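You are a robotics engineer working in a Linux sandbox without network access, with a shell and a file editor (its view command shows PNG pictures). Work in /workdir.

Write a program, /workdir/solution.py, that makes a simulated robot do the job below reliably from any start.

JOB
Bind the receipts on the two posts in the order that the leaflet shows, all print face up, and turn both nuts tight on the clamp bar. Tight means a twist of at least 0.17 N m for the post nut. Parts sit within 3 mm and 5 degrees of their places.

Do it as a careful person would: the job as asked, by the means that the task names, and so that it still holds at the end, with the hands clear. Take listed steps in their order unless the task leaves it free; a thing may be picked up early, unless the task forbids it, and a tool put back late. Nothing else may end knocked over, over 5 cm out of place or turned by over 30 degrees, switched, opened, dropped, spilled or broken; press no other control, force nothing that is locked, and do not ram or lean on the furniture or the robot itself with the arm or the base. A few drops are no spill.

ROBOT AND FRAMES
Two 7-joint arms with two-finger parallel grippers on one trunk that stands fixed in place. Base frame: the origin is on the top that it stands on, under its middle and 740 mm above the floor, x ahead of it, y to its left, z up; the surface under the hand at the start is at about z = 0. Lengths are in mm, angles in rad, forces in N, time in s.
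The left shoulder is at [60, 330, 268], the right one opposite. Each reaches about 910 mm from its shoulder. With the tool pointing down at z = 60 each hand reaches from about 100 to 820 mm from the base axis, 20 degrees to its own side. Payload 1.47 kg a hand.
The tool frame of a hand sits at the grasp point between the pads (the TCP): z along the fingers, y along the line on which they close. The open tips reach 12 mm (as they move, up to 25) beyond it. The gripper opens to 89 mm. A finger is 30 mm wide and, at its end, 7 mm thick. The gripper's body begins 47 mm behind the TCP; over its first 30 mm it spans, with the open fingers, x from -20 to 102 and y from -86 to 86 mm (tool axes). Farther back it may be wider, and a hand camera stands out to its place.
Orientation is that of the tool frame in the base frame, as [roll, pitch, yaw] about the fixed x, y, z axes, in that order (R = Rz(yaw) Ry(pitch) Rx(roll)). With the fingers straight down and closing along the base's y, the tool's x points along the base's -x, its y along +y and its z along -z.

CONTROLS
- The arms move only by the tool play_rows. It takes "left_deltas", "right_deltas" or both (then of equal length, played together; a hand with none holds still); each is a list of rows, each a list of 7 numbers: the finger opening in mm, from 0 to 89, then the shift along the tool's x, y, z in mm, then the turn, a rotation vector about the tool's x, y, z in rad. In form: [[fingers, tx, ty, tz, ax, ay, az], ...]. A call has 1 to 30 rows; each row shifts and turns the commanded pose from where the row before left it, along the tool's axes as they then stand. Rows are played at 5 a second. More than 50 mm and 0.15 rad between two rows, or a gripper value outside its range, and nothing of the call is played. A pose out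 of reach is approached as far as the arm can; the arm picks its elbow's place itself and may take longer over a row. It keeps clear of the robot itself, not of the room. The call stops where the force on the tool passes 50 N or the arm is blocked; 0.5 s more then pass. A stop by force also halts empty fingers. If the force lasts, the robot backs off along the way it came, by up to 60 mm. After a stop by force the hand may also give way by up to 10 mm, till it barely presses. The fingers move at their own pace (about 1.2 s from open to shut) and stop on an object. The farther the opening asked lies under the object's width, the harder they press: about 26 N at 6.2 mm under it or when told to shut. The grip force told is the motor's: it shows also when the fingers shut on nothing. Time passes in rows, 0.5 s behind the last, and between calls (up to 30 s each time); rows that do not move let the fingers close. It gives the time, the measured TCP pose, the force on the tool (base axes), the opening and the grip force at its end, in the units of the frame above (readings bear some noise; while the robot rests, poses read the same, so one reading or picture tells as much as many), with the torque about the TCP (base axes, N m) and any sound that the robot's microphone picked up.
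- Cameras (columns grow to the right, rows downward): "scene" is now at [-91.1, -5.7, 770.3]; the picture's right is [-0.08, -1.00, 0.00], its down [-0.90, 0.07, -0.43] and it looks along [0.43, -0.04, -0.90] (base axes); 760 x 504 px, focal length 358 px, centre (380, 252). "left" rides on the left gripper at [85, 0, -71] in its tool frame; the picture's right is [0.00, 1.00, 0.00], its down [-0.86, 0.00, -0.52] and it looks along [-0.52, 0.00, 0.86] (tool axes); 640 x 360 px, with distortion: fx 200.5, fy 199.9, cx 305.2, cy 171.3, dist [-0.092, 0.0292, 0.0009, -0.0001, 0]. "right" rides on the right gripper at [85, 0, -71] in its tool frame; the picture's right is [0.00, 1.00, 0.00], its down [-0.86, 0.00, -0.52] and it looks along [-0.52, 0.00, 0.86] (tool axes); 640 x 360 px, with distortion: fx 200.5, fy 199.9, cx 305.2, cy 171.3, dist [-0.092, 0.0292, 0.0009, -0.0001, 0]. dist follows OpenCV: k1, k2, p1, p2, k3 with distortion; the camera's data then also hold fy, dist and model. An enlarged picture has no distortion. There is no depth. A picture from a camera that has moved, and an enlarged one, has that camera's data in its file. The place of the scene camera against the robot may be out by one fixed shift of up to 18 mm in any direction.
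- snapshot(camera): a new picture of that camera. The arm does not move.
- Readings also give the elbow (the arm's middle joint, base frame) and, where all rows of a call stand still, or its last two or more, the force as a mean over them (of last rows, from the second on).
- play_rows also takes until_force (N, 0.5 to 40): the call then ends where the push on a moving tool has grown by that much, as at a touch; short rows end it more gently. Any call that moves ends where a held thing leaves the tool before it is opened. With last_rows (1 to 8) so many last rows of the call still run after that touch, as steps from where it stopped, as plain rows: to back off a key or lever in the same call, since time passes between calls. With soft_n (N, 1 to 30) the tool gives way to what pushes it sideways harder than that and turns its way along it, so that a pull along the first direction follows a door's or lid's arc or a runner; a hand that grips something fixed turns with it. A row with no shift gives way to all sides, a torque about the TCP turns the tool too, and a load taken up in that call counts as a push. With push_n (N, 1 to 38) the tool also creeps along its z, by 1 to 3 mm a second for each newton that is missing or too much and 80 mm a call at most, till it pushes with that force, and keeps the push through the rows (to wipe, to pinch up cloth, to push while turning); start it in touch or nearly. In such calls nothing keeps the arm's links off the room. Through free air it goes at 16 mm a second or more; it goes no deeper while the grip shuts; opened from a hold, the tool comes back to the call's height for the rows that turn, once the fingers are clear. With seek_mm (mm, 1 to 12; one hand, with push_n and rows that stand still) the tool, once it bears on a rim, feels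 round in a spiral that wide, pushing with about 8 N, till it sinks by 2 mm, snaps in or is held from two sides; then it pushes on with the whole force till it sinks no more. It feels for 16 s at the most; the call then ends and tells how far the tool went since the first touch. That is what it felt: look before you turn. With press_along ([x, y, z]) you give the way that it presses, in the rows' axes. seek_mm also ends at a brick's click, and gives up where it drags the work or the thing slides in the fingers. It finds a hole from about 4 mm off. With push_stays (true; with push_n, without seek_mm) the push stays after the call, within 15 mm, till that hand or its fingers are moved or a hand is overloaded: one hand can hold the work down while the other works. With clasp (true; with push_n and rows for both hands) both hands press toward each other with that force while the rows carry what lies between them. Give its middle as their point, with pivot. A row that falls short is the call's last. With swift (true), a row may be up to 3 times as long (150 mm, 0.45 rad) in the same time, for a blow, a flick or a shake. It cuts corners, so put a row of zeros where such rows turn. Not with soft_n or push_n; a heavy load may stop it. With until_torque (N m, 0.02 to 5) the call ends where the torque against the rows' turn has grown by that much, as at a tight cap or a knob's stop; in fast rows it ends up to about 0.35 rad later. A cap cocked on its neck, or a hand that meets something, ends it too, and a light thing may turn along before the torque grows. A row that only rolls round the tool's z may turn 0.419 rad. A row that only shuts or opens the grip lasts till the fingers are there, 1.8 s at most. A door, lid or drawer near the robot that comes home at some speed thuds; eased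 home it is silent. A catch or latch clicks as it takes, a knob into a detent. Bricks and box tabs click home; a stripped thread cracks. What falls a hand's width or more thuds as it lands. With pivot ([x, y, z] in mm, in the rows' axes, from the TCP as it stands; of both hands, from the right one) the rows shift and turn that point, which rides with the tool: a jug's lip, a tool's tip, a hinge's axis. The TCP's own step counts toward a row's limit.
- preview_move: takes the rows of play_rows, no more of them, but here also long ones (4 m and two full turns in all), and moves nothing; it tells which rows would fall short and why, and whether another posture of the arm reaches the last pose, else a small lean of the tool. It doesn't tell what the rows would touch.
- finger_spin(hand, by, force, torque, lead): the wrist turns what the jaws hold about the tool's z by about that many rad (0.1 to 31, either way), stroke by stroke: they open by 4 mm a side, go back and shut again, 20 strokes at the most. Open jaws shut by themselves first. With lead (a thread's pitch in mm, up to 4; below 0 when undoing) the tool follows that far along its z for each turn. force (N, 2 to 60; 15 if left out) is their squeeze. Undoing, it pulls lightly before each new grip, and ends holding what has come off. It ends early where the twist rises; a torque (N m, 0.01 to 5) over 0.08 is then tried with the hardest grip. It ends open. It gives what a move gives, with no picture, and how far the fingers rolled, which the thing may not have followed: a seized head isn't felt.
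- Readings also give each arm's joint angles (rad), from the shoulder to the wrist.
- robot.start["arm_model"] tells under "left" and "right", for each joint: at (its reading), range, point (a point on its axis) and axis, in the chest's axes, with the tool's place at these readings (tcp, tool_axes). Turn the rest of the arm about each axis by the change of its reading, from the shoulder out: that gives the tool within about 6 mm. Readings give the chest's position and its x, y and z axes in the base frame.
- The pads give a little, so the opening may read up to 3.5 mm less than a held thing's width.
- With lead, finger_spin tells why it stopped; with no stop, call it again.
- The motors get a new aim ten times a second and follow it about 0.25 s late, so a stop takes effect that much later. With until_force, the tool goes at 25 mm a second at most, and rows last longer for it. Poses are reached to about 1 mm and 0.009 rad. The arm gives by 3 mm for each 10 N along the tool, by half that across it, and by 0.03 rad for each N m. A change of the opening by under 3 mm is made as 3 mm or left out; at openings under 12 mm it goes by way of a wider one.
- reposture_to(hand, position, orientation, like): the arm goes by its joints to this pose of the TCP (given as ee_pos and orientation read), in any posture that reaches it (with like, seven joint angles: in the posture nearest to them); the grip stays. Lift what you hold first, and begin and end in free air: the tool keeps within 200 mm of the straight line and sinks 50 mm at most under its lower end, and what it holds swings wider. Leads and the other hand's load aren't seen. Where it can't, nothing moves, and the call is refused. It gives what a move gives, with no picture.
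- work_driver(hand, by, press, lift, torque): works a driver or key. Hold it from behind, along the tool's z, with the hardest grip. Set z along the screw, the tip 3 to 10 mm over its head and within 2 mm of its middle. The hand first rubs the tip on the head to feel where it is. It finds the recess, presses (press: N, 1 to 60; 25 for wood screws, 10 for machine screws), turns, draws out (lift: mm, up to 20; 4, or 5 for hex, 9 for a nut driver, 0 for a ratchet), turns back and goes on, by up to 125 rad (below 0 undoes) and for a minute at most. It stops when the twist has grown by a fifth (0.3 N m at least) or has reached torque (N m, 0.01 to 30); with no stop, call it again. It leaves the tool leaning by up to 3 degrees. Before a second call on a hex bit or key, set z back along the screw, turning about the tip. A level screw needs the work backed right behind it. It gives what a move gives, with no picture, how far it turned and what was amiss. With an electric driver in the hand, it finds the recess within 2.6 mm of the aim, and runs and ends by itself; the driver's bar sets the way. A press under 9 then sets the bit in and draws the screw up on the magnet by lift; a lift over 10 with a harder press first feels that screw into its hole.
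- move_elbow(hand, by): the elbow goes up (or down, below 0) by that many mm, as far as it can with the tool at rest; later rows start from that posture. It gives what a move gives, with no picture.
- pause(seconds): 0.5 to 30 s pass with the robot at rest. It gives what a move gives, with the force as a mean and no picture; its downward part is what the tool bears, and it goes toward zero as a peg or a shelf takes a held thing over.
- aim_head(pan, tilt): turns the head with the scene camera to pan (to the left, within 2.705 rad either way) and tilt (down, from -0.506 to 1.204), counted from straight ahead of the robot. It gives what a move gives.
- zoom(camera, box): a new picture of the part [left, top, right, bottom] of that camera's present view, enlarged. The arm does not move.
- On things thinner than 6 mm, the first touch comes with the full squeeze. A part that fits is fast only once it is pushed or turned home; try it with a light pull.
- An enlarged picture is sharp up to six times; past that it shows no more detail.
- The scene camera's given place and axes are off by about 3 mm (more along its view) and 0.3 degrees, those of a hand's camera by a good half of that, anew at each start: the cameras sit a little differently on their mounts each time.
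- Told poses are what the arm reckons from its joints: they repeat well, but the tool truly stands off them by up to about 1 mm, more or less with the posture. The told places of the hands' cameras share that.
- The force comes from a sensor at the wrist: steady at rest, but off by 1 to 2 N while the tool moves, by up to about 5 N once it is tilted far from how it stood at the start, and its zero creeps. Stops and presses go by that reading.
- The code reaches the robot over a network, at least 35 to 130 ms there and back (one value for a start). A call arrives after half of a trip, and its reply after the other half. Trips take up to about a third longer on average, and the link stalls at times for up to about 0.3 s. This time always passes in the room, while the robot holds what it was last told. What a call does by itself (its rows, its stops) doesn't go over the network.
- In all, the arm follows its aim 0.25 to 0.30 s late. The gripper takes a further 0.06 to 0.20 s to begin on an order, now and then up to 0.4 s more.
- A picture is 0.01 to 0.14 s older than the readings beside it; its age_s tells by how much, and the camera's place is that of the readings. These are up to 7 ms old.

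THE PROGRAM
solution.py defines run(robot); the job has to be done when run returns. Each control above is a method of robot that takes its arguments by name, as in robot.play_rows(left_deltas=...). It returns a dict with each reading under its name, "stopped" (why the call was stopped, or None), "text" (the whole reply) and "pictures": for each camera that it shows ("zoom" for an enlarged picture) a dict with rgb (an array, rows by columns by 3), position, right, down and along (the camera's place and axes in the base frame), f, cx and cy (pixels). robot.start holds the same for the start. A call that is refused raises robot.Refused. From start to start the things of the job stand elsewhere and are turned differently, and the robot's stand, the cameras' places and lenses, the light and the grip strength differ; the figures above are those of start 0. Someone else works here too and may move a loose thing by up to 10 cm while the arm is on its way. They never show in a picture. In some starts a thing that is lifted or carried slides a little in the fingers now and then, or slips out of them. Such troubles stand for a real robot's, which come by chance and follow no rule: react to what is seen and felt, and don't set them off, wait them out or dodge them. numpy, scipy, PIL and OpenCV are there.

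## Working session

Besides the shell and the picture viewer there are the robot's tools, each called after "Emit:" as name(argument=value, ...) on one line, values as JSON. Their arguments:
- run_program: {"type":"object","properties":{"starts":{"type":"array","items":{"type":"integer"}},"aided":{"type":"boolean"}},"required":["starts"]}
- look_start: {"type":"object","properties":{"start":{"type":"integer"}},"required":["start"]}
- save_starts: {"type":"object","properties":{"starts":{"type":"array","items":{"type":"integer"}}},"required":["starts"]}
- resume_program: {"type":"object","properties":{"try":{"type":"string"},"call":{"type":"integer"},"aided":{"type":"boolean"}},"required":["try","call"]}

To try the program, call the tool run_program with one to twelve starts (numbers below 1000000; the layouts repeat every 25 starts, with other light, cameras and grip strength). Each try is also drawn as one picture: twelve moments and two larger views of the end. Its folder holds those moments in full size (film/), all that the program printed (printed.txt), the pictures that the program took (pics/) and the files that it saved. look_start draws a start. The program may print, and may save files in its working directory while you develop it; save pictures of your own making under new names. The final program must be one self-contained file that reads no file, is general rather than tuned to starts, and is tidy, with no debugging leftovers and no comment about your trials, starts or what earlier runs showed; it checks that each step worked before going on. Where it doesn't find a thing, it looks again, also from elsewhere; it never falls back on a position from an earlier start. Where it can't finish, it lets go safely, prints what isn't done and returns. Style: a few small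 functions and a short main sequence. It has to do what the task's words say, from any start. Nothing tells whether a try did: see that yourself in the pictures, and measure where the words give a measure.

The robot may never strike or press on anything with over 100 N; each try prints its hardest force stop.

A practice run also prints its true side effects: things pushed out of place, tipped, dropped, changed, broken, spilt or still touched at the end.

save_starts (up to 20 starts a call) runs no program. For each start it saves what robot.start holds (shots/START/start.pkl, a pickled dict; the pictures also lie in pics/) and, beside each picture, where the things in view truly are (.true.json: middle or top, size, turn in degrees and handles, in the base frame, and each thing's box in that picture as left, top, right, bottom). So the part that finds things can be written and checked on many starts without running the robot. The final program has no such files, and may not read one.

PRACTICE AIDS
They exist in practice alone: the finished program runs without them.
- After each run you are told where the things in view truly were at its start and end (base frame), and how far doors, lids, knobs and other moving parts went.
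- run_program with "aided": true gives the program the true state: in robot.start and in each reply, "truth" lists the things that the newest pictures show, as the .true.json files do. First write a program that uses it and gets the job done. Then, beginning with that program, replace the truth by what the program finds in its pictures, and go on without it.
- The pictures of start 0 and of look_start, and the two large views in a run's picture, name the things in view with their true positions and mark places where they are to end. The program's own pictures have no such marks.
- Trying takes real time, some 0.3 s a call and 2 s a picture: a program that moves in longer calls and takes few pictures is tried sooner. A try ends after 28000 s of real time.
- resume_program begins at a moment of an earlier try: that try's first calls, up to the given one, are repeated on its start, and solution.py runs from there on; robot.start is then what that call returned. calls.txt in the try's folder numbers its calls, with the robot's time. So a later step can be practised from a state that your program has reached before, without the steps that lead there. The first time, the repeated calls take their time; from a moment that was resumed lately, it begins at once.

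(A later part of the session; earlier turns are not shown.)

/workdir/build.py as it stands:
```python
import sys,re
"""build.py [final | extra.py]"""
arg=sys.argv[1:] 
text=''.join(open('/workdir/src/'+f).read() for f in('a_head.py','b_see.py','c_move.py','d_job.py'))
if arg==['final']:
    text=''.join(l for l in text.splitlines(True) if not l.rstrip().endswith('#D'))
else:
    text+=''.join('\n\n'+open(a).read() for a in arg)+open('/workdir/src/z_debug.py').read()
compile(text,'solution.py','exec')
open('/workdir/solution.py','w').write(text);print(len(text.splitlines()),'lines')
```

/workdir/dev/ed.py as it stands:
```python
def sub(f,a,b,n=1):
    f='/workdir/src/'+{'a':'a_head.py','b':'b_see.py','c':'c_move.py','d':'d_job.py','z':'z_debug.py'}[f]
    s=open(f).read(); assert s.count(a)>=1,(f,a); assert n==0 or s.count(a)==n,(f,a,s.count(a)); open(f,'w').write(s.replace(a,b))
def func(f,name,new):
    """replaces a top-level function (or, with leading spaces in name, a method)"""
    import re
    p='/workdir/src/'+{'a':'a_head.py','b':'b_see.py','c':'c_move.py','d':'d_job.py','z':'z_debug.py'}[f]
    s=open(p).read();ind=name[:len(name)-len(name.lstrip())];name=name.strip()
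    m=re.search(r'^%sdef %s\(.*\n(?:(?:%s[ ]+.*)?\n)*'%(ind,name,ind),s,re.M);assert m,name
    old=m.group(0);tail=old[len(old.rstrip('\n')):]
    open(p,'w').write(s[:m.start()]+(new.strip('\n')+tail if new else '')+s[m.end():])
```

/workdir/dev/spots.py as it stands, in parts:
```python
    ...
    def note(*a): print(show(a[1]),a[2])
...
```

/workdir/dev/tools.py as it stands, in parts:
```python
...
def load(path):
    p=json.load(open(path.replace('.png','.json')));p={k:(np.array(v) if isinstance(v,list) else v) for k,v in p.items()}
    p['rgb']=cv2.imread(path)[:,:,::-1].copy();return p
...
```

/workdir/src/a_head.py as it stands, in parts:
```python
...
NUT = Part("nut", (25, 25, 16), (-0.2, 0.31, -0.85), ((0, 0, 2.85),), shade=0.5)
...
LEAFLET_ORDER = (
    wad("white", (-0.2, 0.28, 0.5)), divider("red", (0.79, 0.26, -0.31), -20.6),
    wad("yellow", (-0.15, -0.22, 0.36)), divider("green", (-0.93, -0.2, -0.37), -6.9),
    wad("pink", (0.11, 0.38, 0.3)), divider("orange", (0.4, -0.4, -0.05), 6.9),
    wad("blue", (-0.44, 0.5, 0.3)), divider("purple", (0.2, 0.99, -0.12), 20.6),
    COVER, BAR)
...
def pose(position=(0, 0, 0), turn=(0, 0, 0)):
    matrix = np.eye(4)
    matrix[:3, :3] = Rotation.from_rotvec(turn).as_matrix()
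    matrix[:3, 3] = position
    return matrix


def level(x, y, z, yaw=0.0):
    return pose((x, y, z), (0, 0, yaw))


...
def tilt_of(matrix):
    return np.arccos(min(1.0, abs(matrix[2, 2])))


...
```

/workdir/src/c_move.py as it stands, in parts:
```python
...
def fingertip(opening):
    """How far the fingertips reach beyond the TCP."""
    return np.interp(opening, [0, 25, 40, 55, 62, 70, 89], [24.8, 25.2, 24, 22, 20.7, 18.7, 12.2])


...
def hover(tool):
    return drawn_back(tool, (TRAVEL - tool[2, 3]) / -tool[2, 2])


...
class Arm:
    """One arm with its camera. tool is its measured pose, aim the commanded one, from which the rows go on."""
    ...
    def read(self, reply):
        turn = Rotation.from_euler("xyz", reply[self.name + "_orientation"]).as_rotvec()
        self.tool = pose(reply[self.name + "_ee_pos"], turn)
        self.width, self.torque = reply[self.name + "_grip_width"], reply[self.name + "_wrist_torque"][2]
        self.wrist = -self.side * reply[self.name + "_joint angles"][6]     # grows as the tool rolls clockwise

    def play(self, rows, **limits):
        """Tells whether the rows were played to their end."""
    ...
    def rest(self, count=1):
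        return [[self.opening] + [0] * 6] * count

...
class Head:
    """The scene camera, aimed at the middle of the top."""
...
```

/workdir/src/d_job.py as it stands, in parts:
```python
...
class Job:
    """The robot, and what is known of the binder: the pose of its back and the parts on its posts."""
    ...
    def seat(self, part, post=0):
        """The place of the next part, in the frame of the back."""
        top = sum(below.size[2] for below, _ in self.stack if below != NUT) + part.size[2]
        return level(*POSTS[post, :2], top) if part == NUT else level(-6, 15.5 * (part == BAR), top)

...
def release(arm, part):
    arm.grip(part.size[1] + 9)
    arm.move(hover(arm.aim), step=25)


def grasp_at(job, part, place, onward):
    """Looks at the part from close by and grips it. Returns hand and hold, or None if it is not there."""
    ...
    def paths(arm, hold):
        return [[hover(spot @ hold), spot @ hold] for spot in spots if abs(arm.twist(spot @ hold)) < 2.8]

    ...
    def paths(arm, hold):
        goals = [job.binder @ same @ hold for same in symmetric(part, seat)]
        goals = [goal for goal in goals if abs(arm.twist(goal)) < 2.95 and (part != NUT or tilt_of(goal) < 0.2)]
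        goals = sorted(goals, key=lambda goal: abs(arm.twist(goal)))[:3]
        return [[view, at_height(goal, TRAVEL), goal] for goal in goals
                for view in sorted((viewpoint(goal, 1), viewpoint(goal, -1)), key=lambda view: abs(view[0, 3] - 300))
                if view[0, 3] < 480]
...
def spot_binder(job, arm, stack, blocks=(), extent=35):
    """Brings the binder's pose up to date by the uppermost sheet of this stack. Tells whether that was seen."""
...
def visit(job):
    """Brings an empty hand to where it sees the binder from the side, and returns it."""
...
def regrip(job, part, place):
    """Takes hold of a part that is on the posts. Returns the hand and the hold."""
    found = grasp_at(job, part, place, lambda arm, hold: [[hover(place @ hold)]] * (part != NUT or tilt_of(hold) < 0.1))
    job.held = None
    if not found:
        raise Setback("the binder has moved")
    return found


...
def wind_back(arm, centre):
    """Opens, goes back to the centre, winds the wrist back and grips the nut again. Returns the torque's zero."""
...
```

```bash
cd /workdir && grep -n -B3 -A6 finger_spin runs/018_start0/solution.py | cut -c1-200; for r in 019 020 021 022 023; do echo == $r; tail -32 runs/${r}_start0/printed.txt | cut -c1-150 | sed 's/| None.*//' | tail -24; done | head -130
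```

```text
777-    note("nut bottom at", (arm.tool @ inv(hold))[2, 3] - 16)
778-    keep("nut", arm.look(space_round(NUT, arm.tool @ inv(hold), 25)))
779-    for k in range(4):
780:        say(arm, robot.finger_spin(hand="left", by=31, force=15, torque=0.3, lead=1.0))
781-        keep("nut", arm.look(space_round(NUT, arm.tool @ inv(hold), 25)))
782-    arm.opening = arm.width
783-    arm.move(at_height(arm.aim, TRAVEL))
784-
785-
786-import pickle, time
== 019
  639 [288.1 -35.5 100.4 y109.3 t0.4] w 24.40 F [-6.5, 9.2, 25.9] T [0.16, 0.14, -0.15] 
  641 [288.0 -37.4 99.4 y99.4 t1.3] w 22.80 F [-0.7, 0.6, 1.2] T [-0.1, 0.09, -0.15] | stopped in row 6 (left hand): the torque grew by the amount ask
  642 [288.0 -37.4 99.4 y99.6 t1.3] w 22.80 F [-1.8, 0.8, 0.7] T [-0.1, 0.09, -0.09] 
  648 [288.7 -37.6 104.2 y157.0 t1.3] w 34.00 F [-0.1, 0.0, 0.2] T [0.0, 0.0, 0.01] 
  651 [290.8 -35.5 100.5 y157.1 t0.7] w 24.40 F [-4.8, 10.1, 24.3] T [0.53, 0.1, -0.08] 
  653 [289.5 -36.1 100.5 y142.7 t0.4] w 23.20 F [-1.4, 0.4, 0.7] T [0.11, -0.15, -0.17] | stopped in row 7 (left hand): the torque grew by the amount 
  654 [289.5 -36.1 100.5 y142.8 t0.4] w 23.20 F [-2.1, 0.0, 0.5] T [0.09, -0.1, -0.14] 
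  658 [289.4 -36.2 103.7 y161.4 t0.3] w 34.00 F [-0.5, 0.0, 0.1] T [0.01, -0.07, 0.0] 
  660 [291.1 -35.5 100.3 y161.4 t0.2] w 24.80 F [-8.7, 9.9, 27.4] T [0.23, 0.13, -0.05] 
  663 [292.3 -38.5 100.3 y143.0 t0.2] w 23.20 F [-1.3, 1.2, 1.2] T [-0.01, -0.03, -0.08] | stopped in row 9 (left hand): the torque grew by the amount
  664 [292.3 -38.5 100.3 y143.0 t0.2] w 23.20 F [-1.7, 0.8, 0.5] T [-0.01, -0.03, -0.1] 
  667 [292.5 -39.2 103.6 y161.4 t0.2] w 34.00 F [0.0, -0.1, 0.0] T [0.02, 0.0, 0.01] 
  671 [294.5 -36.7 100.2 y161.5 t0.1] w 24.80 F [-6.3, 9.6, 26.6] T [0.23, 0.18, -0.07] 
  678 [289.9 -45.1 99.9 y104.7 t1.1] w 23.20 F [-12.9, -3.3, 25.8] T [-0.06, 0.26, 0.43] 
  679 [290.0 -45.0 99.9 y104.7 t1.1] w 23.20 F [-12.5, -3.4, 25.5] T [-0.02, 0.3, 0.4] 
  683 [290.5 -43.6 103.7 y161.8 t0.9] w 34.80 F [-0.2, 4.4, 0.1] T [0.08, -0.05, -0.02] 
  686 [291.8 -44.2 100.3 y162.1 t1.0] w 23.20 F [-5.3, 9.8, 26.3] T [0.56, 0.3, -0.1] 
  691 [292.2 -56.6 99.5 y104.2 t2.1] w 0.00 F [-1.1, -13.1, 24.5] T [0.09, 0.12, 0.1] 
  692 [292.2 -56.5 99.5 y104.2 t2.1] w 0.00 F [-0.9, -12.9, 24.4] T [0.07, 0.16, 0.09] 
  697 [294.0 -57.0 105.0 y160.9 t2.1] w 34.00 F [3.2, 0.0, 1.4] T [0.03, -0.09, -0.07] 
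  700 [293.1 -57.2 99.5 y160.8 t2.1] w 0.00 F [-7.2, 5.5, 23.9] T [0.3, 0.37, 0.0] 
  705 [291.1 -63.0 99.9 y103.6 t2.5] w 0.00 F [-9.5, -4.0, 25.1] T [0.23, 0.34, 0.15] 
  706 [291.2 -63.0 99.9 y103.6 t2.5] w 0.00 F [-9.5, -3.9, 25.1] T [0.23, 0.34, 0.15] 
end: robot time 710, calls 69, cpu 1
== 020
  619 [287.1 -32.3 106.1 y73.7 t0.2] w 23.20 F [-3.0, 2.8, 1.1] T [0.1, -0.05, 0.01] |  | ['left hand out of reach, approached as far as the arm can: 
  619       binder 0.87 [303.3 -65.8 8.9 y89.6 t0.0] 2
  620 [287.1 -32.3 106.1 y73.7 t0.2] w 23.20 F [-2.9, 2.7, 1.1] T [0.1, -0.04, 0.01] |  | ['left hand out of reach, approached as far as the arm can: 
  621 [287.1 -32.3 106.1 y73.7 t0.2] w 23.20 F [-3.0, 2.7, 1.0] T [0.09, -0.05, 0.01] |  | ['left hand out of reach, approached as far as the arm can:
  621       binder 0.87 [303.2 -65.9 8.9 y89.6 t0.0] 3
  622 [287.1 -32.3 106.1 y73.8 t0.2] w 23.20 F [-2.8, 2.7, 1.1] T [0.08, -0.05, 0.0] |  | ['left hand out of reach, approached as far as the arm can: 
  622 [287.1 -32.3 106.1 y73.8 t0.2] w 23.20 F [-3.0, 2.9, 1.0] T [0.06, -0.02, 0.01] |  | ['left hand out of reach, approached as far as the arm can:
  622       binder 0.93 [303.0 -65.8 9.0 y89.5 t0.0] 4
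  626 [287.6 -34.0 105.8 y165.7 t0.1] w 34.40 F [-0.3, -0.2, 0.1] T [0.03, -0.02, 0.01] |  | []
  629 [287.8 -32.3 106.0 y165.7 t0.5] w 23.20 F [-0.1, 2.4, 0.9] T [0.29, 0.0, -0.01] |  | []
  631 [287.8 -32.3 105.9 y165.7 t0.2] w 23.20 F [-1.7, 5.9, 10.6] T [0.26, 0.04, -0.01] |  | []
  632 [287.7 -32.4 105.9 y160.1 t0.2] w 23.20 F [-1.9, 5.9, 8.8] T [0.17, -0.02, 0.03] |  | []
  634 [287.7 -32.5 105.8 y154.5 t0.1] w 23.20 F [-2.0, 6.5, 10.9] T [0.14, -0.01, 0.02] |  | []
  634       binder 0.00 [302.6 -66.3 9.1 y89.8 t0.1] 5
  635 [287.6 -32.5 105.8 y149.0 t0.1] w 23.20 F [-1.7, 6.0, 9.0] T [0.08, -0.03, 0.03] |  | []
  637 [287.6 -32.6 105.7 y143.0 t0.1] w 23.20 F [-1.6, 6.2, 11.1] T [0.09, 0.04, 0.04] |  | []
  637       binder 0.00 [302.7 -66.6 8.9 y89.8 t0.1] 6
  638 [287.5 -32.7 105.7 y137.4 t0.1] w 23.20 F [-1.6, 5.4, 9.3] T [0.07, 0.04, 0.03] |  | []
  640 [287.5 -32.7 105.7 y131.8 t0.1] w 23.20 F [-1.9, 6.2, 11.1] T [0.08, 0.05, 0.02] |  | []
  640       binder 0.07 [302.8 -66.9 8.9 y89.7 t0.1] 7
  641 [287.4 -32.8 105.6 y126.1 t0.2] w 23.20 F [-1.9, 6.3, 11.2] T [0.1, 0.06, 0.04] |  | []
  643 [287.6 -33.0 105.5 y120.1 t0.2] w 23.20 F [-1.8, 5.9, 9.0] T [0.09, 0.0, 0.02] |  | []
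  643       binder 0.86 [302.9 -67.1 8.6 y89.7 t0.1] 8
end: robot time 645, calls 39, cpu 1
== 021
  619 [287.1 -32.2 106.8 y74.3 t0.5] w 23.20 F [-2.8, 3.6, 3.1] T [0.1, -0.02, 0.01] |  | ['left hand out of reach, approached as far as the arm can: 
  619       binder 1.00 [302.7 -65.5 9.2 y89.0 t0.1] 2
  620 [287.1 -32.2 106.8 y74.3 t0.5] w 23.20 F [-2.6, 3.6, 3.1] T [0.1, -0.01, 0.01] |  | ['left hand out of reach, approached as far as the arm can: 
  621 [287.1 -32.2 106.8 y74.3 t0.5] w 23.20 F [-2.7, 3.5, 3.2] T [0.1, -0.01, 0.02] |  | ['left hand out of reach, approached as far as the arm can: 
  621       binder 0.88 [302.7 -65.6 9.0 y89.1 t0.1] 3
  622 [287.1 -32.2 106.8 y74.3 t0.5] w 23.20 F [-2.7, 3.6, 3.1] T [0.09, 0.0, 0.01] |  | ['left hand out of reach, approached as far as the arm can: r
  623 [287.1 -32.2 106.8 y74.3 t0.6] w 23.20 F [-2.7, 3.4, 3.2] T [0.12, -0.01, 0.01] |  | ['left hand out of reach, approached as far as the arm can:
  623       binder 1.00 [302.7 -65.5 9.2 y89.0 t0.1] 4
  623 [-0.284, 1.787, 1.897, 2.239, -1.538, 1.953, -3.061]
  626 [288.2 -33.0 106.2 y166.2 t0.9] w 34.40 F [-0.3, -0.1, -0.1] T [0.02, -0.03, 0.01] |  | []
  630 [288.6 -31.9 106.2 y166.1 t0.6] w 23.20 F [-1.6, 5.5, 10.5] T [0.22, 0.01, -0.02] |  | []
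  632 [288.5 -31.9 106.1 y160.6 t0.5] w 23.20 F [-1.2, 5.3, 8.8] T [0.12, 0.02, 0.02] |  | []
  633 [288.4 -32.1 106.0 y154.7 t0.4] w 23.20 F [-1.7, 5.9, 10.8] T [0.14, -0.02, 0.03] |  | []
  633       binder 0.00 [302.7 -66.2 9.2 y89.4 t0.1] 5
  634 [288.3 -32.2 106.0 y149.0 t0.4] w 23.20 F [-1.7, 5.8, 10.9] T [0.11, -0.01, 0.03] |  | []
  636 [288.2 -32.3 106.0 y143.4 t0.3] w 23.20 F [-1.9, 6.0, 11.3] T [0.11, -0.02, 0.02] |  | []
  636       binder 0.00 [302.9 -66.4 9.0 y89.4 t0.1] 6
  638 [288.2 -32.4 106.0 y137.8 t0.5] w 23.20 F [-1.3, 5.4, 9.4] T [0.15, 0.06, 0.05] |  | []
  639 [288.1 -32.6 106.0 y131.8 t0.5] w 23.20 F [-1.7, 6.0, 11.2] T [0.22, -0.02, 0.02] |  | []
  639       binder 0.07 [303.0 -66.5 8.9 y89.3 t0.1] 7
  640 [288.0 -32.6 105.9 y126.2 t0.6] w 23.20 F [-1.0, 2.5, 8.5] T [0.18, 0.01, 0.02] |  | []
  642 [287.9 -32.7 105.9 y120.4 t0.7] w 23.20 F [-1.6, 3.0, 10.5] T [0.13, 0.0, 0.04] |  | []
  642       binder 0.86 [303.0 -66.9 9.0 y89.3 t0.1] 8
end: robot time 644, calls 38, cpu 1
== 022
  626 [287.9 -33.8 106.8 y-153.2 t0.7] w 23.20 F [-0.6, -0.6, 0.4] T [0.02, -0.01, 0.02] |  | []
  626       binder 0.25 [303.2 -68.7 9.4 y89.8 t0.1] 2
  627 [287.9 -33.9 106.8 y-167.5 t0.6] w 23.20 F [0.1, -0.5, 0.1] T [-0.03, 0.01, 0.12] |  | []
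  629 [288.0 -34.0 106.7 y178.2 t0.6] w 23.20 F [-0.2, 0.1, 0.3] T [-0.02, -0.05, 0.12] |  | []
  629       binder 0.44 [302.9 -68.7 9.6 y89.7 t0.2] 3
  630 [287.9 -34.0 106.7 y164.0 t0.6] w 23.20 F [-0.4, -0.6, 0.2] T [0.01, 0.01, 0.13] |  | []
  632 [288.0 -34.1 106.7 y149.9 t0.8] w 23.20 F [-0.6, -0.1, 0.7] T [0.01, -0.04, 0.11] |  | []
  632       binder 0.00 [303.2 -68.7 9.5 y89.7 t0.2] 4
  632 [0.394, 0.063, 0.614, 2.363, -0.037, 0.724, -2.632]
  635 [288.2 -33.7 106.5 y-118.9 t0.8] w 33.50 F [-0.2, 0.0, 0.3] T [0.0, -0.02, 0.01] |  | []
  639 [287.9 -33.6 106.2 y-119.0 t0.7] w 23.20 F [-3.1, 4.3, 9.6] T [0.1, 0.09, 0.0] |  | []
  641 [287.8 -33.8 106.2 y-124.2 t0.7] w 23.20 F [-3.5, 4.5, 10.0] T [0.12, 0.04, 0.11] |  | []
  642 [287.8 -34.0 106.1 y-130.2 t0.6] w 23.20 F [-3.4, 5.6, 10.9] T [0.11, 0.01, 0.11] |  | []
  642       binder 0.90 [303.2 -68.8 9.2 y89.6 t0.2] 5
  644 [287.8 -33.9 106.0 y-135.8 t0.6] w 23.20 F [-2.5, 4.0, 9.5] T [0.18, 0.1, 0.12] |  | []
  645 [287.8 -34.0 105.9 y-141.5 t0.5] w 23.20 F [-3.4, 4.7, 10.1] T [0.05, 0.04, 0.12] |  | []
  645       binder 0.23 [303.2 -69.0 9.1 y89.7 t0.2] 6
  646 [287.9 -34.0 105.9 y-147.1 t0.7] w 23.20 F [-3.3, 3.4, 9.3] T [0.24, 0.05, 0.12] |  | []
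  648 [287.8 -34.0 105.8 y-152.8 t0.5] w 23.20 F [-3.5, 4.7, 10.7] T [0.16, 0.11, 0.15] |  | []
  648       binder 0.25 [302.9 -68.9 9.3 y89.6 t0.3] 7
  649 [287.8 -34.1 105.8 y-158.7 t0.5] w 23.20 F [-2.8, 3.3, 8.6] T [-0.01, 0.08, 0.12] |  | []
  651 [288.1 -34.0 105.7 y-164.4 t0.6] w 23.20 F [-2.8, 4.2, 9.7] T [0.17, 0.06, 0.12] |  | []
  651       binder 0.28 [303.0 -69.0 9.4 y89.6 t0.3] 8
end: robot time 653, calls 39, cpu 1
== 023
  634       binder 0.98 [303.7 -68.4 9.8 y88.9 t0.0] 1
  636 [287.8 -33.7 105.0 y24.5 t0.6] w 23.20 F [-0.7, -1.0, 0.2] T [0.06, 0.01, 0.08] |  | []
  637 [287.9 -33.6 105.0 y13.1 t0.6] w 23.20 F [0.0, -0.1, 0.2] T [0.03, 0.03, 0.13] |  | []
  638 [287.8 -33.6 105.0 y1.4 t0.5] w 23.20 F [0.3, 0.0, 0.1] T [0.06, 0.0, 0.11] |  | []
  638       binder 0.99 [303.2 -68.4 9.8 y88.8 t0.1] 2
  640 [288.0 -33.1 104.8 y-9.9 t0.5] w 23.20 F [0.7, 2.3, 0.2] T [0.07, -0.02, 0.12] |  | []
  641 [289.1 -33.6 104.8 y-21.1 t0.4] w 23.20 F [1.3, 2.6, 0.2] T [0.1, -0.04, 0.17] |  | []
  644 [288.3 -33.5 105.2 y-33.0 t0.4] w 23.20 F [1.1, 1.7, -1.3] T [0.1, -0.02, 0.1] |  | []
  644       binder 0.26 [303.9 -74.0 9.9 y85.4 t0.1] 3
  645 [287.8 -34.2 105.2 y-44.3 t0.7] w 23.20 F [0.9, 0.0, -2.1] T [0.02, -0.06, 0.12] |  | []
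  646 [287.6 -34.3 105.1 y-55.8 t0.7] w 23.20 F [0.7, -1.1, -1.9] T [0.02, 0.04, 0.15] |  | []
  648 [288.3 -34.2 105.5 y-67.2 t0.6] w 23.20 F [1.2, -0.1, -0.9] T [0.05, 0.09, 0.1] |  | []
  648       binder 0.16 [302.8 -73.5 9.7 y87.3 t0.1] 4
  650 [289.2 -34.8 104.8 y-67.3 t0.6] w 23.20 F [-1.2, 5.2, 9.7] T [0.19, 0.09, 0.1] |  | []
  651 [289.3 -34.8 104.8 y-78.4 t0.5] w 23.20 F [-1.4, 5.2, 9.9] T [0.2, 0.09, 0.15] |  | []
  653 [289.4 -34.8 104.7 y-89.8 t0.7] w 23.20 F [0.7, 5.6, 10.9] T [0.1, 0.02, 0.15] |  | []
  653       binder 0.12 [302.6 -62.1 9.7 y83.5 t0.1] 5
  654 [289.5 -34.9 104.7 y-101.6 t0.6] w 23.20 F [0.5, 4.9, 9.5] T [0.17, 0.04, 0.17] |  | []
  656 [289.6 -34.9 104.6 y-112.6 t0.6] w 23.60 F [0.2, 4.6, 10.8] T [0.19, 0.06, 0.16] |  | []
  656       binder 0.08 [304.1 -61.2 9.6 y80.2 t0.1] 6
  657 [289.3 -35.5 103.8 y-124.1 t0.9] w 24.40 F [0.1, 2.6, 9.2] T [0.1, 0.06, 0.26] |  | []
  658 [288.6 -36.1 102.5 y-136.0 t1.0] w 24.80 F [-2.2, 2.4, 10.3] T [0.08, 0.05, 0.15] |  | []
  658       binder 0.01 [298.9 -76.2 10.1 y82.8 t0.1] 7
end: robot time 662, calls 42, cpu 1
```

```bash
cd /workdir && grep calibrate runs/026_start24/printed.txt runs/026_start1/printed.txt | cut -c1-140; sed -n '800,812p' runs/026_start24/calls.txt; head -3 runs/026_start24/calls.txt
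cat > dev/x0.py <<'E'
def restore(robot, binder, count, eyes, parked):
    job = Job.__new__(Job)
    robot.start = dict(robot.start, pictures={n: robot.snapshot(camera=n)["pictures"][n] for n in ("left", "right")})
    job.robot = robot
    job.arms = [Arm(robot, "right"), Arm(robot, "left")]
    job.head, job.stack, job.binder = Head(robot), [], binder
    job.held, job.failed, job.begun = None, [], []
    for arm, eye, p in zip(job.arms, eyes, parked):
        arm.eye, arm.parked, arm.wood = np.array(eye), p, np.array([0.18, -0.31, 4.45]) if p else arm.wood
        arm.opening = 89 if arm.width > 85 else arm.width - 7
    for part in LEAFLET_ORDER[:count]:
        job.stack.append((part, job.seat(part)))
    for post in range(count - 10):
        job.stack.append((NUT, job.seat(NUT, post)))
    return job


def say(arm, reply):
    arm.read(reply)
    note(arm.tool, "w", arm.width, "G", reply[arm.name + "_grasp_force"], "F", reply[arm.name + "_ft_force"], "T", reply[arm.name + "_wrist_torque"], "wr", arm.wrist, "|", (reply["stopped"] or "")[:60], "|",
         [l[:70] for l in reply["text"].splitlines() if not l.startswith(("left_", "right_", "time", "chest", "head", "left joints", "right joints", "stopped"))])
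    return reply


def rollx(arm, by, pace=0.4, still=2, **limits):
    count = int(abs(by) / pace) + 1
    rows = [[arm.opening, 0, 0, 0, 0, 0, by / count]] * count + arm.rest(still)
    arm.aim = arm.aim @ pose(turn=(0, 0, by))
    reply = say(arm, arm.robot.play_rows(**{arm.name + "_deltas": rows}, **limits))
    if reply["stopped"] or "push_n" in limits:
        arm.aim = arm.tool
    return reply
E
python - <<'E'
import pickle
L=pickle.load(open('/workdir/runs/026_start24/log.pkl','rb'))
print([ (e['tag'],e['picture']['wood']) for e in L[:3]])
E
```

```text
runs/026_start24/printed.txt:   1 #3 calibrate right 0.97 [ 84.11  -1.72 -70.16] 0
runs/026_start24/printed.txt:   1 #4 calibrate left 1.00 [ 83.63  -1.6  -69.59] 1
runs/026_start1/printed.txt:   1 #3 calibrate right 1.00 [ 86.91  -0.17 -72.45] 0
runs/026_start1/printed.txt:   1 #4 calibrate left 1.00 [ 84.39  -1.07 -72.98] 1
800 942.6 s play_rows
801 948.1 s play_rows
802 949.7 s play_rows
803 950.7 s play_rows
804 954.0 s play_rows
805 955.4 s play_rows
806 960.2 s play_rows
807 961.8 s play_rows
808 962.7 s play_rows
809 966.1 s play_rows
810 968.1 s play_rows
811 970.1 s play_rows
812 971.3 s play_rows
1 1.3 s aim_head
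2 1.3 s snapshot
3 1.4 s zoom
[('fingers', array([ 0.15415068, -0.28312626,  4.31867828])), ('fingers', array([ 0.12953405, -0.25841169,  4.46423194])), ('survey', array([ 0.15246859, -0.31143616,  4.36316985]))]
```

```bash
cd /workdir && cd dev && python - <<'E'
from ed import *
sub('d','''    found = grasp_at(job, part, place, lambda arm, hold: [[hover(place @ hold)]] * (part != NUT or tilt_of(hold) < 0.1))
''','''    def paths(_, hold):
        return [] if part == NUT and tilt_of(hold) > 0.1 else [[hover(place @ hold)]]

    found = grasp_at(job, part, place, paths)
''')
E
cd .. && cat > dev/x5.py <<'E'
def run(robot):
    job = restore(robot, level(332.6, -266.0, 9, np.radians(-0.7)), 12, [(84.11, -1.72, -70.16), (83.63, -1.6, -69.59)], (False, True))
    arm = job.arms[0]
    arm.wood = np.array([0.154, -0.283, 4.32])
    arm.opening = 15
    seat = job.stack[-1][1]
    centre = (*(job.binder @ seat)[:2, 3], (job.binder @ seat)[2, 3] - 9.5 + fingertip(25))
    note("centre", np.array(centre))

    def check(tag):
        release(arm, NUT)
        spot_binder(job, visit(job), job.stack)
        note("==", tag, job.binder)

    check("before")
    regrip(job, NUT, job.binder @ seat)
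    centre = (*arm.tool[:2, 3], centre[2])
    zero = wind_back(arm, centre)
    note("zero", zero)
    rollx(arm, 2.0, until_torque=0.1)
    for i in range(22):
        if arm.wrist > 2.4:
            wind_back(arm, centre)
        rollx(arm, 0.15)
    check("plain steps")
    for torque in (0.2, 0.25, 0.3):
        regrip(job, NUT, job.binder @ seat)
        say(arm, robot.finger_spin(hand="right", by=3, force=26, torque=torque, lead=0.01))
        arm.aim = arm.tool
        check("spin %.2f" % torque)
E
python build.py dev/x0.py dev/x5.py
```

```text
1209 lines
```

Emit:
resume_program(try="026_start24", call=806)

```text
start 24: the program ran to its end; ended at 1104 s after 95 calls; force stops 0; side effects: none; picture: runs/027_start24/film.png
truly, at the start (base frame, mm): binder back middle [334.0, -267.0, 44.0], turned 0.0 degrees; receipt wad middle [382.0, -25.0, 6.0], turned -93.0 degrees; tab divider middle [267.0, -475.0, 13.0], turned -93.0 degrees; receipt wad middle [227.0, -72.0, 6.0], turned -104.0 degrees; tab divider middle [437.0, -484.0, 13.0], turned -93.0 degrees; receipt wad middle [483.0, -85.0, 6.0], turned -95.0 degrees; tab divider middle [182.0, -471.0, 13.0], turned -93.0 degrees; receipt wad middle [96.0, -169.0, 6.0], turned 147.0 degrees; tab divider middle [352.0, -480.0, 13.0], turned -93.0 degrees; binder cover middle [376.0, -453.0, 15.0], turned -139.0 degrees; clamp bar middle [395.0, -372.0, 9.0], turned -176.0 degrees; post nut middle [317.0, -160.0, 8.0], turned 167.0 degrees; post nut middle [378.0, -150.0, 8.0], turned 33.0 degrees; divider rest middle [310.0, -470.0, 6.0], turned -93.0 degrees; rubber band carton middle [532.0, 90.0, 13.0], turned -93.0 degrees; index tab carton middle [598.0, 50.0, 20.0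], turned -86.0 degrees
truly, at the end (base frame, mm): binder back middle [369.0, -215.0, 44.0], turned -120.0 degrees; receipt wad middle [372.0, -210.0, 15.0], turned -120.0 degrees; tab divider middle [369.0, -217.0, 21.0], turned -120.0 degrees; receipt wad middle [371.0, -211.0, 28.0], turned -120.0 degrees; tab divider middle [369.0, -216.0, 35.0], turned -120.0 degrees; receipt wad middle [373.0, -210.0, 42.0], turned -120.0 degrees; tab divider middle [369.0, -215.0, 48.0], turned -120.0 degrees; receipt wad middle [372.0, -210.0, 55.0], turned -120.0 degrees; tab divider middle [368.0, -216.0, 62.0], turned -120.0 degrees; binder cover middle [371.0, -209.0, 64.0], turned -120.0 degrees; clamp bar middle [385.0, -218.0, 70.0], turned 60.0 degrees; post nut middle [405.0, -183.0, 82.0], turned -178.0 degrees; post nut middle [365.0, -252.0, 82.0], turned 27.0 degrees; cover rest middle [475.0, -240.0, 6.0], turned -90.0 degrees; leaflet middle [629.0, -240.0, 133.0], turned -90.0 degrees; platen roller middle [239.0, 590.0, 19.0], turned -90.0 degrees
] wr 2.33 |  | []
1009 #40 [365.4 -251.2 106.2 y-135.8 t0.5] w 23.20 G 17.60 F [0.5, -1.3, 0.0] T [0.12, 0.18, 0.1] wr 2.46 |  | []
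1018 #45 [366.4 -251.6 106.9 y125.4 t0.1] w 23.20 G 17.40 F [0.6, -0.4, 1.0] T [0.02, 0.15, 0.11] wr -1.83 |  | []
1019 #46 [366.3 -251.6 106.9 y116.7 t0.2] w 23.20 G 17.40 F [0.3, -0.1, 0.5] T [-0.03, 0.12, 0.11] wr -1.68 |  | []
1020 #47 [366.2 -251.7 106.9 y108.3 t0.1] w 23.20 G 17.80 F [-0.5, -0.3, 0.9] T [0.03, 0.08, 0.11] wr -1.55 |  | []
1021 #48 [366.1 -251.7 106.9 y99.7 t0.2] w 23.20 G 17.80 F [2.3, -0.7, 0.3] T [0.06, 0.19, 0.08] wr -1.41 |  | []
1028 #53 examine cover ['0.97 [323.9 -263.8 65.6 y-4.7 t0.0]', '0.97 [323.9 -263.9 65.9 y-5.0 t0.8]'] 2
1028 #53 == plain steps [329.9 -264.3 9.0 y-4.7 t0.0]
1028 #55 choose right [0. 0. 0.]
1030 #57 examine nut ['0.90 [365.8 -250.9 91.1 y-5.3 t0.0]', '0.87 [366.4 -250.9 92.0 y-4.7 t0.0]'] 3
1037 #61 take nut [365.8 -250.9 105.3 y-5.3 t0.0] short -0.76 [ 0.12  0.19 -0.34] width 24.80
1049 #62 [366.2 -251.1 105.3 y-7.0 t0.1] w 38.10 G 0.00 F [0.7, -0.1, 0.0] T [0.04, 0.11, -0.01] wr 0.31 | the twist at the wrist rose to the torque asked for | ['fingers rolled: 0.017', 'strokes: 2']
1053 #67 examine cover ['0.96 [324.0 -263.8 65.8 y-5.1 t0.8]', '0.96 [324.0 -263.8 65.8 y-5.1 t0.8]'] 4
1053 #67 == spin 0.20 [330.0 -264.0 9.0 y-4.7 t0.0]
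1053 #69 choose right [0. 0. 0.]
1056 #71 examine nut ['0.91 [366.1 -251.2 91.7 y-4.7 t0.0]', '0.91 [366.1 -251.2 91.7 y-4.7 t0.0]'] 5
1062 #75 take nut [365.7 -251.2 105.3 y-5.2 t0.0] short -0.95 [-0.58 -0.02 -0.45] width 24.80
1076 #76 [365.0 -252.2 105.4 y-11.7 t0.2] w 38.10 G 0.10 F [0.3, -0.2, -0.2] T [0.03, 0.05, -0.01] wr 0.39 | the twist at the wrist rose to the torque asked for | ['fingers rolled: 0.541', 'strokes: 2']
1080 #81 examine cover ['0.96 [323.8 -264.0 65.6 y-5.9 t0.8]', '0.94 [323.9 -263.8 65.3 y-5.5 t0.0]'] 6
1080 #81 == spin 0.25 [329.8 -264.4 9.0 y-5.5 t0.0]
1080 #83 choose right [0. 0. 0.]
1083 #85 examine nut ['0.88 [366.4 -252.2 91.6 y-5.6 t0.0]', '0.88 [366.4 -252.2 91.6 y-5.6 t0.0]'] 7
1090 #89 take nut [366.0 -252.2 105.2 y-5.9 t0.0] short -1.14 [0.47 0.14 0.44] width 24.50
1099 #90 [364.2 -252.2 105.2 y-177.5 t0.3] w 37.50 G 0.00 F [0.7, -0.2, 0.3] T [0.03, 0.1, -0.01] wr 3.05 |  | ['fingers rolled: 3.002', 'strokes: 2']
1104 #95 examine cover ['1.00 [371.6 -209.7 65.0 y-120.2 t0.0]', '1.00 [371.6 -209.7 65.0 y-120.2 t0.2]'] 8
1104 #95 == spin 0.30 [374.6 -204.6 9.0 y59.8 t0.0]
end: robot time 1104, calls 95, cpu 3
```

```bash
cd /workdir; cut -c1-175 runs/027_start24/printed.txt | head -48
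```

```text
 961 #4 centre [ 366.79 -250.92  106.7 ]
 969 #9 examine cover ['0.69 [325.3 -260.7 78.2 y179.1 t0.0]', '0.47 [325.4 -262.0 76.5 y178.8 t1.9]'] 0
 969 #9 == before [331.3 -260.8 9.0 y-0.9 t0.0]
 969 #11 choose right [0. 0. 0.]
 971 #12 resync [-0.1 -0.2 1.8 y-0.2 t0.4]
 971 #13 examine nut ['0.84 [367.0 -251.4 92.1 y-0.9 t0.0]', '0.84 [366.3 -251.5 91.1 y-1.7 t0.0]'] 1
 978 #17 take nut [366.3 -251.5 105.3 y-1.7 t0.0] short -0.78 [-0.23  0.01  0.18] width 23.20
 984 #21 zero -0.01
 987 #22 [366.6 -250.9 106.4 y18.1 t0.2] w 23.20 G 17.40 F [4.0, 0.7, 0.1] T [-0.04, 0.01, 0.05] wr -0.06 |  | []
 988 #23 [366.6 -250.9 106.4 y10.0 t0.1] w 23.20 G 17.30 F [2.2, 0.4, 0.5] T [-0.11, 0.09, 0.0] wr 0.07 |  | []
 989 #24 [366.8 -251.2 106.3 y1.4 t0.2] w 23.20 G 17.20 F [1.4, 0.0, 0.5] T [-0.17, 0.13, 0.06] wr 0.21 |  | []
 990 #25 [366.6 -251.3 106.4 y-7.2 t0.2] w 23.20 G 17.80 F [2.1, 1.0, 0.3] T [-0.15, 0.19, 0.04] wr 0.35 |  | []
 992 #26 [366.5 -251.7 106.3 y-15.9 t0.2] w 23.20 G 17.40 F [2.4, 0.3, 0.6] T [-0.13, 0.12, 0.06] wr 0.49 |  | []
 993 #27 [366.6 -251.2 106.2 y-24.6 t0.3] w 23.20 G 17.60 F [2.3, -0.1, 0.7] T [-0.04, 0.09, 0.05] wr 0.64 |  | []
 994 #28 [366.4 -251.6 106.4 y-32.9 t0.1] w 23.20 G 17.40 F [3.0, -0.4, 0.5] T [-0.07, 0.08, 0.07] wr 0.77 |  | []
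 996 #29 [366.5 -251.7 106.2 y-41.5 t0.3] w 23.20 G 17.70 F [0.9, -0.8, 0.8] T [-0.04, 0.08, 0.05] wr 0.93 |  | []
 997 #30 [366.5 -251.2 106.2 y-50.1 t0.4] w 23.20 G 17.60 F [2.9, -0.9, 0.7] T [-0.02, 0.19, 0.06] wr 1.06 |  | []
 998 #31 [366.3 -251.7 106.2 y-58.8 t0.5] w 23.20 G 17.50 F [1.2, -2.0, 0.1] T [-0.04, 0.18, 0.05] wr 1.21 |  | []
 999 #32 [366.2 -251.0 106.4 y-67.1 t0.2] w 23.20 G 17.90 F [1.6, -1.2, 0.6] T [-0.06, 0.17, 0.07] wr 1.35 |  | []
1001 #33 [366.0 -251.5 106.3 y-76.1 t0.2] w 23.20 G 18.00 F [1.5, -1.2, 0.4] T [0.03, 0.31, 0.08] wr 1.50 |  | []
1002 #34 [365.9 -251.5 106.3 y-84.3 t0.3] w 23.20 G 17.60 F [0.6, -0.5, 0.2] T [0.01, 0.15, 0.08] wr 1.63 |  | []
1003 #35 [365.8 -251.5 106.3 y-93.3 t0.3] w 23.20 G 18.00 F [0.1, -2.8, 0.4] T [-0.06, 0.06, 0.09] wr 1.78 |  | []
1004 #36 [365.7 -251.3 106.2 y-101.8 t0.3] w 23.20 G 17.50 F [0.2, -2.5, 0.4] T [-0.03, 0.1, 0.08] wr 1.91 |  | []
1005 #37 [365.5 -251.1 106.2 y-110.3 t0.3] w 23.20 G 17.80 F [0.1, -2.4, 0.4] T [-0.08, 0.05, 0.09] wr 2.05 |  | []
1006 #38 [365.7 -251.3 106.2 y-118.7 t0.5] w 23.20 G 17.60 F [-1.8, -0.4, 0.4] T [0.08, 0.19, 0.09] wr 2.18 |  | []
1008 #39 [365.6 -251.3 106.2 y-127.5 t0.3] w 23.20 G 18.00 F [-0.1, -2.4, 0.4] T [-0.05, 0.09, 0.1] wr 2.33 |  | []
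1009 #40 [365.4 -251.2 106.2 y-135.8 t0.5] w 23.20 G 17.60 F [0.5, -1.3, 0.0] T [0.12, 0.18, 0.1] wr 2.46 |  | []
1018 #45 [366.4 -251.6 106.9 y125.4 t0.1] w 23.20 G 17.40 F [0.6, -0.4, 1.0] T [0.02, 0.15, 0.11] wr -1.83 |  | []
1019 #46 [366.3 -251.6 106.9 y116.7 t0.2] w 23.20 G 17.40 F [0.3, -0.1, 0.5] T [-0.03, 0.12, 0.11] wr -1.68 |  | []
1020 #47 [366.2 -251.7 106.9 y108.3 t0.1] w 23.20 G 17.80 F [-0.5, -0.3, 0.9] T [0.03, 0.08, 0.11] wr -1.55 |  | []
1021 #48 [366.1 -251.7 106.9 y99.7 t0.2] w 23.20 G 17.80 F [2.3, -0.7, 0.3] T [0.06, 0.19, 0.08] wr -1.41 |  | []
1028 #53 examine cover ['0.97 [323.9 -263.8 65.6 y-4.7 t0.0]', '0.97 [323.9 -263.9 65.9 y-5.0 t0.8]'] 2
1028 #53 == plain steps [329.9 -264.3 9.0 y-4.7 t0.0]
1028 #55 choose right [0. 0. 0.]
1030 #57 examine nut ['0.90 [365.8 -250.9 91.1 y-5.3 t0.0]', '0.87 [366.4 -250.9 92.0 y-4.7 t0.0]'] 3
1037 #61 take nut [365.8 -250.9 105.3 y-5.3 t0.0] short -0.76 [ 0.12  0.19 -0.34] width 24.80
1049 #62 [366.2 -251.1 105.3 y-7.0 t0.1] w 38.10 G 0.00 F [0.7, -0.1, 0.0] T [0.04, 0.11, -0.01] wr 0.31 | the twist at the wrist rose to the torque asked for | ['fingers roll
1053 #67 examine cover ['0.96 [324.0 -263.8 65.8 y-5.1 t0.8]', '0.96 [324.0 -263.8 65.8 y-5.1 t0.8]'] 4
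1053 #67 == spin 0.20 [330.0 -264.0 9.0 y-4.7 t0.0]
1053 #69 choose right [0. 0. 0.]
1056 #71 examine nut ['0.91 [366.1 -251.2 91.7 y-4.7 t0.0]', '0.91 [366.1 -251.2 91.7 y-4.7 t0.0]'] 5
1062 #75 take nut [365.7 -251.2 105.3 y-5.2 t0.0] short -0.95 [-0.58 -0.02 -0.45] width 24.80
1076 #76 [365.0 -252.2 105.4 y-11.7 t0.2] w 38.10 G 0.10 F [0.3, -0.2, -0.2] T [0.03, 0.05, -0.01] wr 0.39 | the twist at the wrist rose to the torque asked for | ['fingers ro
1080 #81 examine cover ['0.96 [323.8 -264.0 65.6 y-5.9 t0.8]', '0.94 [323.9 -263.8 65.3 y-5.5 t0.0]'] 6
1080 #81 == spin 0.25 [329.8 -264.4 9.0 y-5.5 t0.0]
1080 #83 choose right [0. 0. 0.]
1083 #85 examine nut ['0.88 [366.4 -252.2 91.6 y-5.6 t0.0]', '0.88 [366.4 -252.2 91.6 y-5.6 t0.0]'] 7
1090 #89 take nut [366.0 -252.2 105.2 y-5.9 t0.0] short -1.14 [0.47 0.14 0.44] width 24.50
```

```bash
cd /workdir && cat > dev/x5.py <<'E'
def run(robot):
    job = restore(robot, level(332.6, -266.0, 9, np.radians(-0.7)), 12, [(84.11, -1.72, -70.16), (83.63, -1.6, -69.59)], (False, True))
    arm = job.arms[0]
    arm.wood = np.array([0.154, -0.283, 4.32])
    arm.opening = 15
    seat = job.stack[-1][1]
    centre = [366.4, -251.4, 105.5]

    def check(tag):
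        release(arm, NUT)
        spot_binder(job, visit(job), job.stack)
        note("==", tag, job.binder)
        regrip(job, NUT, job.binder @ seat)
        centre[:2] = arm.tool[:2, 3]

    def stroke(limit, push, pace=0.05, by=1.35):
        zero = wind_back(arm, centre)
        extra = dict(push_n=push, push_stays=True) if push else {}
        if push:
            arm.play(arm.rest(2), **extra)
        before, start = arm.wrist, arm.torque - zero
        reply = rollx(arm, by, pace=pace, until_torque=float(np.clip(limit - start, 0.02, 5)), **extra)
        note("   ** limit", limit, "push", push, "start", start, "rolled", arm.wrist - before, "rest", arm.torque - zero, "stopped", bool(reply["stopped"]))
        return bool(reply["stopped"])

    wind_back(arm, centre)
    rollx(arm, 3.0, push_n=4)
    for i in range(4):
        if stroke(0.2, 6):
            break
    stroke(0.2, 6)
    check("0.2")
    stroke(0.25, 6)
    stroke(0.25, 6)
    check("0.25")
    stroke(0.3, 6)
    stroke(0.3, 10)
    check("0.3")
    stroke(0.35, 6)
    stroke(0.35, 10)
    check("0.35")
    for limit in (0.15, 0.2, 0.25):
        stroke(limit, 0, by=0.7)
        check("free %.2f" % limit)
E
python build.py dev/x0.py dev/x5.py
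```

```text
1223 lines
```

Emit:
resume_program(try="026_start24", call=806)

```text
start 24: the program ran to its end; ended at 1207 s after 163 calls; force stops 0; side effects: rb nut1 is still touched; picture: runs/028_start24/film.png
truly, at the start (base frame, mm): binder back middle [334.0, -267.0, 44.0], turned 0.0 degrees; receipt wad middle [382.0, -25.0, 6.0], turned -93.0 degrees; tab divider middle [267.0, -475.0, 13.0], turned -93.0 degrees; receipt wad middle [227.0, -72.0, 6.0], turned -104.0 degrees; tab divider middle [437.0, -484.0, 13.0], turned -93.0 degrees; receipt wad middle [483.0, -85.0, 6.0], turned -95.0 degrees; tab divider middle [182.0, -471.0, 13.0], turned -93.0 degrees; receipt wad middle [96.0, -169.0, 6.0], turned 147.0 degrees; tab divider middle [352.0, -480.0, 13.0], turned -93.0 degrees; binder cover middle [376.0, -453.0, 15.0], turned -139.0 degrees; clamp bar middle [395.0, -372.0, 9.0], turned -176.0 degrees; post nut middle [317.0, -160.0, 8.0], turned 167.0 degrees; post nut middle [378.0, -150.0, 8.0], turned 33.0 degrees; divider rest middle [310.0, -470.0, 6.0], turned -93.0 degrees; rubber band carton middle [532.0, 90.0, 13.0], turned -93.0 degrees; index tab carton middle [598.0, 50.0, 20.0], turned -86.0 degrees
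truly, at the end (base frame, mm): binder back middle [333.0, -254.0, 44.0], turned -12.0 degrees; receipt wad middle [327.0, -253.0, 15.0], turned -12.0 degrees; tab divider middle [334.0, -254.0, 21.0], turned -12.0 degrees; receipt wad middle [328.0, -253.0, 28.0], turned -11.0 degrees; tab divider middle [334.0, -254.0, 35.0], turned -12.0 degrees; receipt wad middle [326.0, -252.0, 42.0], turned -12.0 degrees; tab divider middle [333.0, -254.0, 48.0], turned -12.0 degrees; receipt wad middle [327.0, -253.0, 55.0], turned -11.0 degrees; tab divider middle [334.0, -254.0, 62.0], turned -12.0 degrees; binder cover middle [326.0, -254.0, 64.0], turned -12.0 degrees; clamp bar middle [330.0, -238.0, 70.0], turned 169.0 degrees; post nut middle [291.0, -230.0, 82.0], turned -69.0 degrees; post nut middle [369.0, -246.0, 82.0], turned 111.0 degrees; cover rest middle [475.0, -240.0, 6.0], turned -90.0 degrees; leaflet middle [629.0, -240.0, 133.0], turned -90.0 degrees; divider rest middle [310.0, -470.0, 6.0], turned -93.0 degrees
[]
1121 #96    ** limit 0.35 push 10 start 0.05 rolled 1.24 rest -0.02 stopped True
1127 #101 examine cover ['0.81 [324.3 -262.2 67.8 y-13.0 t8.2]', '0.67 [324.0 -262.0 64.9 y-12.2 t0.0]'] 6
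1127 #101 == 0.35 [330.1 -263.5 9.0 y-13.0 t0.0]
1127 #103 choose right [0.79 0.   0.  ]
1130 #105 examine nut ['0.84 [368.8 -246.9 91.0 y-13.2 t0.0]', '0.81 [369.0 -246.8 91.4 y-13.0 t0.0]'] 7
1137 #109 take nut [368.8 -246.9 105.2 y31.8 t0.0] short -1.12 [ 0.1   0.23 -0.28] width 24.50
1143 #114 [369.2 -246.7 104.8 y121.0 t0.0] w 24.50 G 20.50 F [1.0, -0.3, 0.4] T [0.0, 0.11, -0.09] wr -1.85 | stopped in row 2 (right hand): the torque grew by the amount | []
1143 #114    ** limit 0.15 push 0 start 0.02 rolled 0.01 rest -0.07 stopped True
1150 #119 examine cover ['0.72 [326.0 -254.0 60.4 y167.4 t9.9]', '0.48 [324.6 -259.5 65.2 y-12.3 t4.5]'] 8
1150 #119 == free 0.15 [331.9 -255.4 9.0 y-12.6 t0.0]
1150 #121 choose right [0.79 0.   0.  ]
1153 #123 examine nut ['0.88 [369.0 -246.5 91.3 y-12.6 t0.0]', '0.88 [369.0 -246.5 91.3 y-12.6 t0.0]'] 9
1160 #127 take nut [368.8 -246.6 105.2 y32.4 t0.0] short -1.50 [-0.36  0.3   0.  ] width 24.50
1166 #132 [368.8 -246.6 105.4 y122.1 t0.4] w 24.50 G 19.50 F [1.2, 0.4, 1.0] T [-0.04, 0.02, -0.07] wr -1.90 | stopped in row 2 (right hand): the torque grew by the amount | []
1166 #132    ** limit 0.20 push 0 start 0.01 rolled 0.01 rest -0.05 stopped True
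1174 #137 examine cover ['0.96 [325.8 -253.9 65.3 y-12.1 t0.0]', '0.96 [325.8 -253.9 65.3 y-12.1 t0.0]'] 10
1174 #137 == free 0.20 [331.6 -255.2 9.0 y-12.1 t0.0]
1174 #139 choose right [0.79 0.   0.  ]
1177 #141 examine nut ['0.81 [369.1 -246.6 91.0 y-12.1 t0.0]', '0.81 [369.1 -246.6 91.0 y-12.1 t0.0]'] 11
1184 #145 take nut [369.1 -246.6 105.2 y32.9 t0.0] short -0.69 [ 0.58  0.09 -0.41] width 24.50
1190 #150 [369.1 -246.8 105.3 y121.5 t0.3] w 24.50 G 19.80 F [0.3, -0.6, 0.7] T [-0.02, 0.07, -0.09] wr -1.94 | stopped in row 2 (right hand): the torque grew by the amount | []
1190 #150    ** limit 0.25 push 0 start 0.03 rolled 0.03 rest -0.08 stopped True
1197 #155 examine cover ['0.96 [325.8 -253.7 65.4 y-12.1 t0.0]', '0.96 [325.8 -253.7 65.4 y-12.1 t0.0]'] 12
1197 #155 == free 0.25 [331.7 -254.9 9.0 y-12.1 t0.0]
1197 #157 choose right [0.79 0.   0.  ]
1200 #159 examine nut ['0.81 [368.8 -246.3 91.0 y-12.2 t0.0]', '0.81 [368.8 -246.3 91.0 y-12.2 t0.0]'] 13
1207 #163 take nut [368.8 -246.3 105.2 y32.8 t0.0] short -0.41 [ 0.71 -0.19 -0.99] width 24.50
end: robot time 1207, calls 163, cpu 5
```

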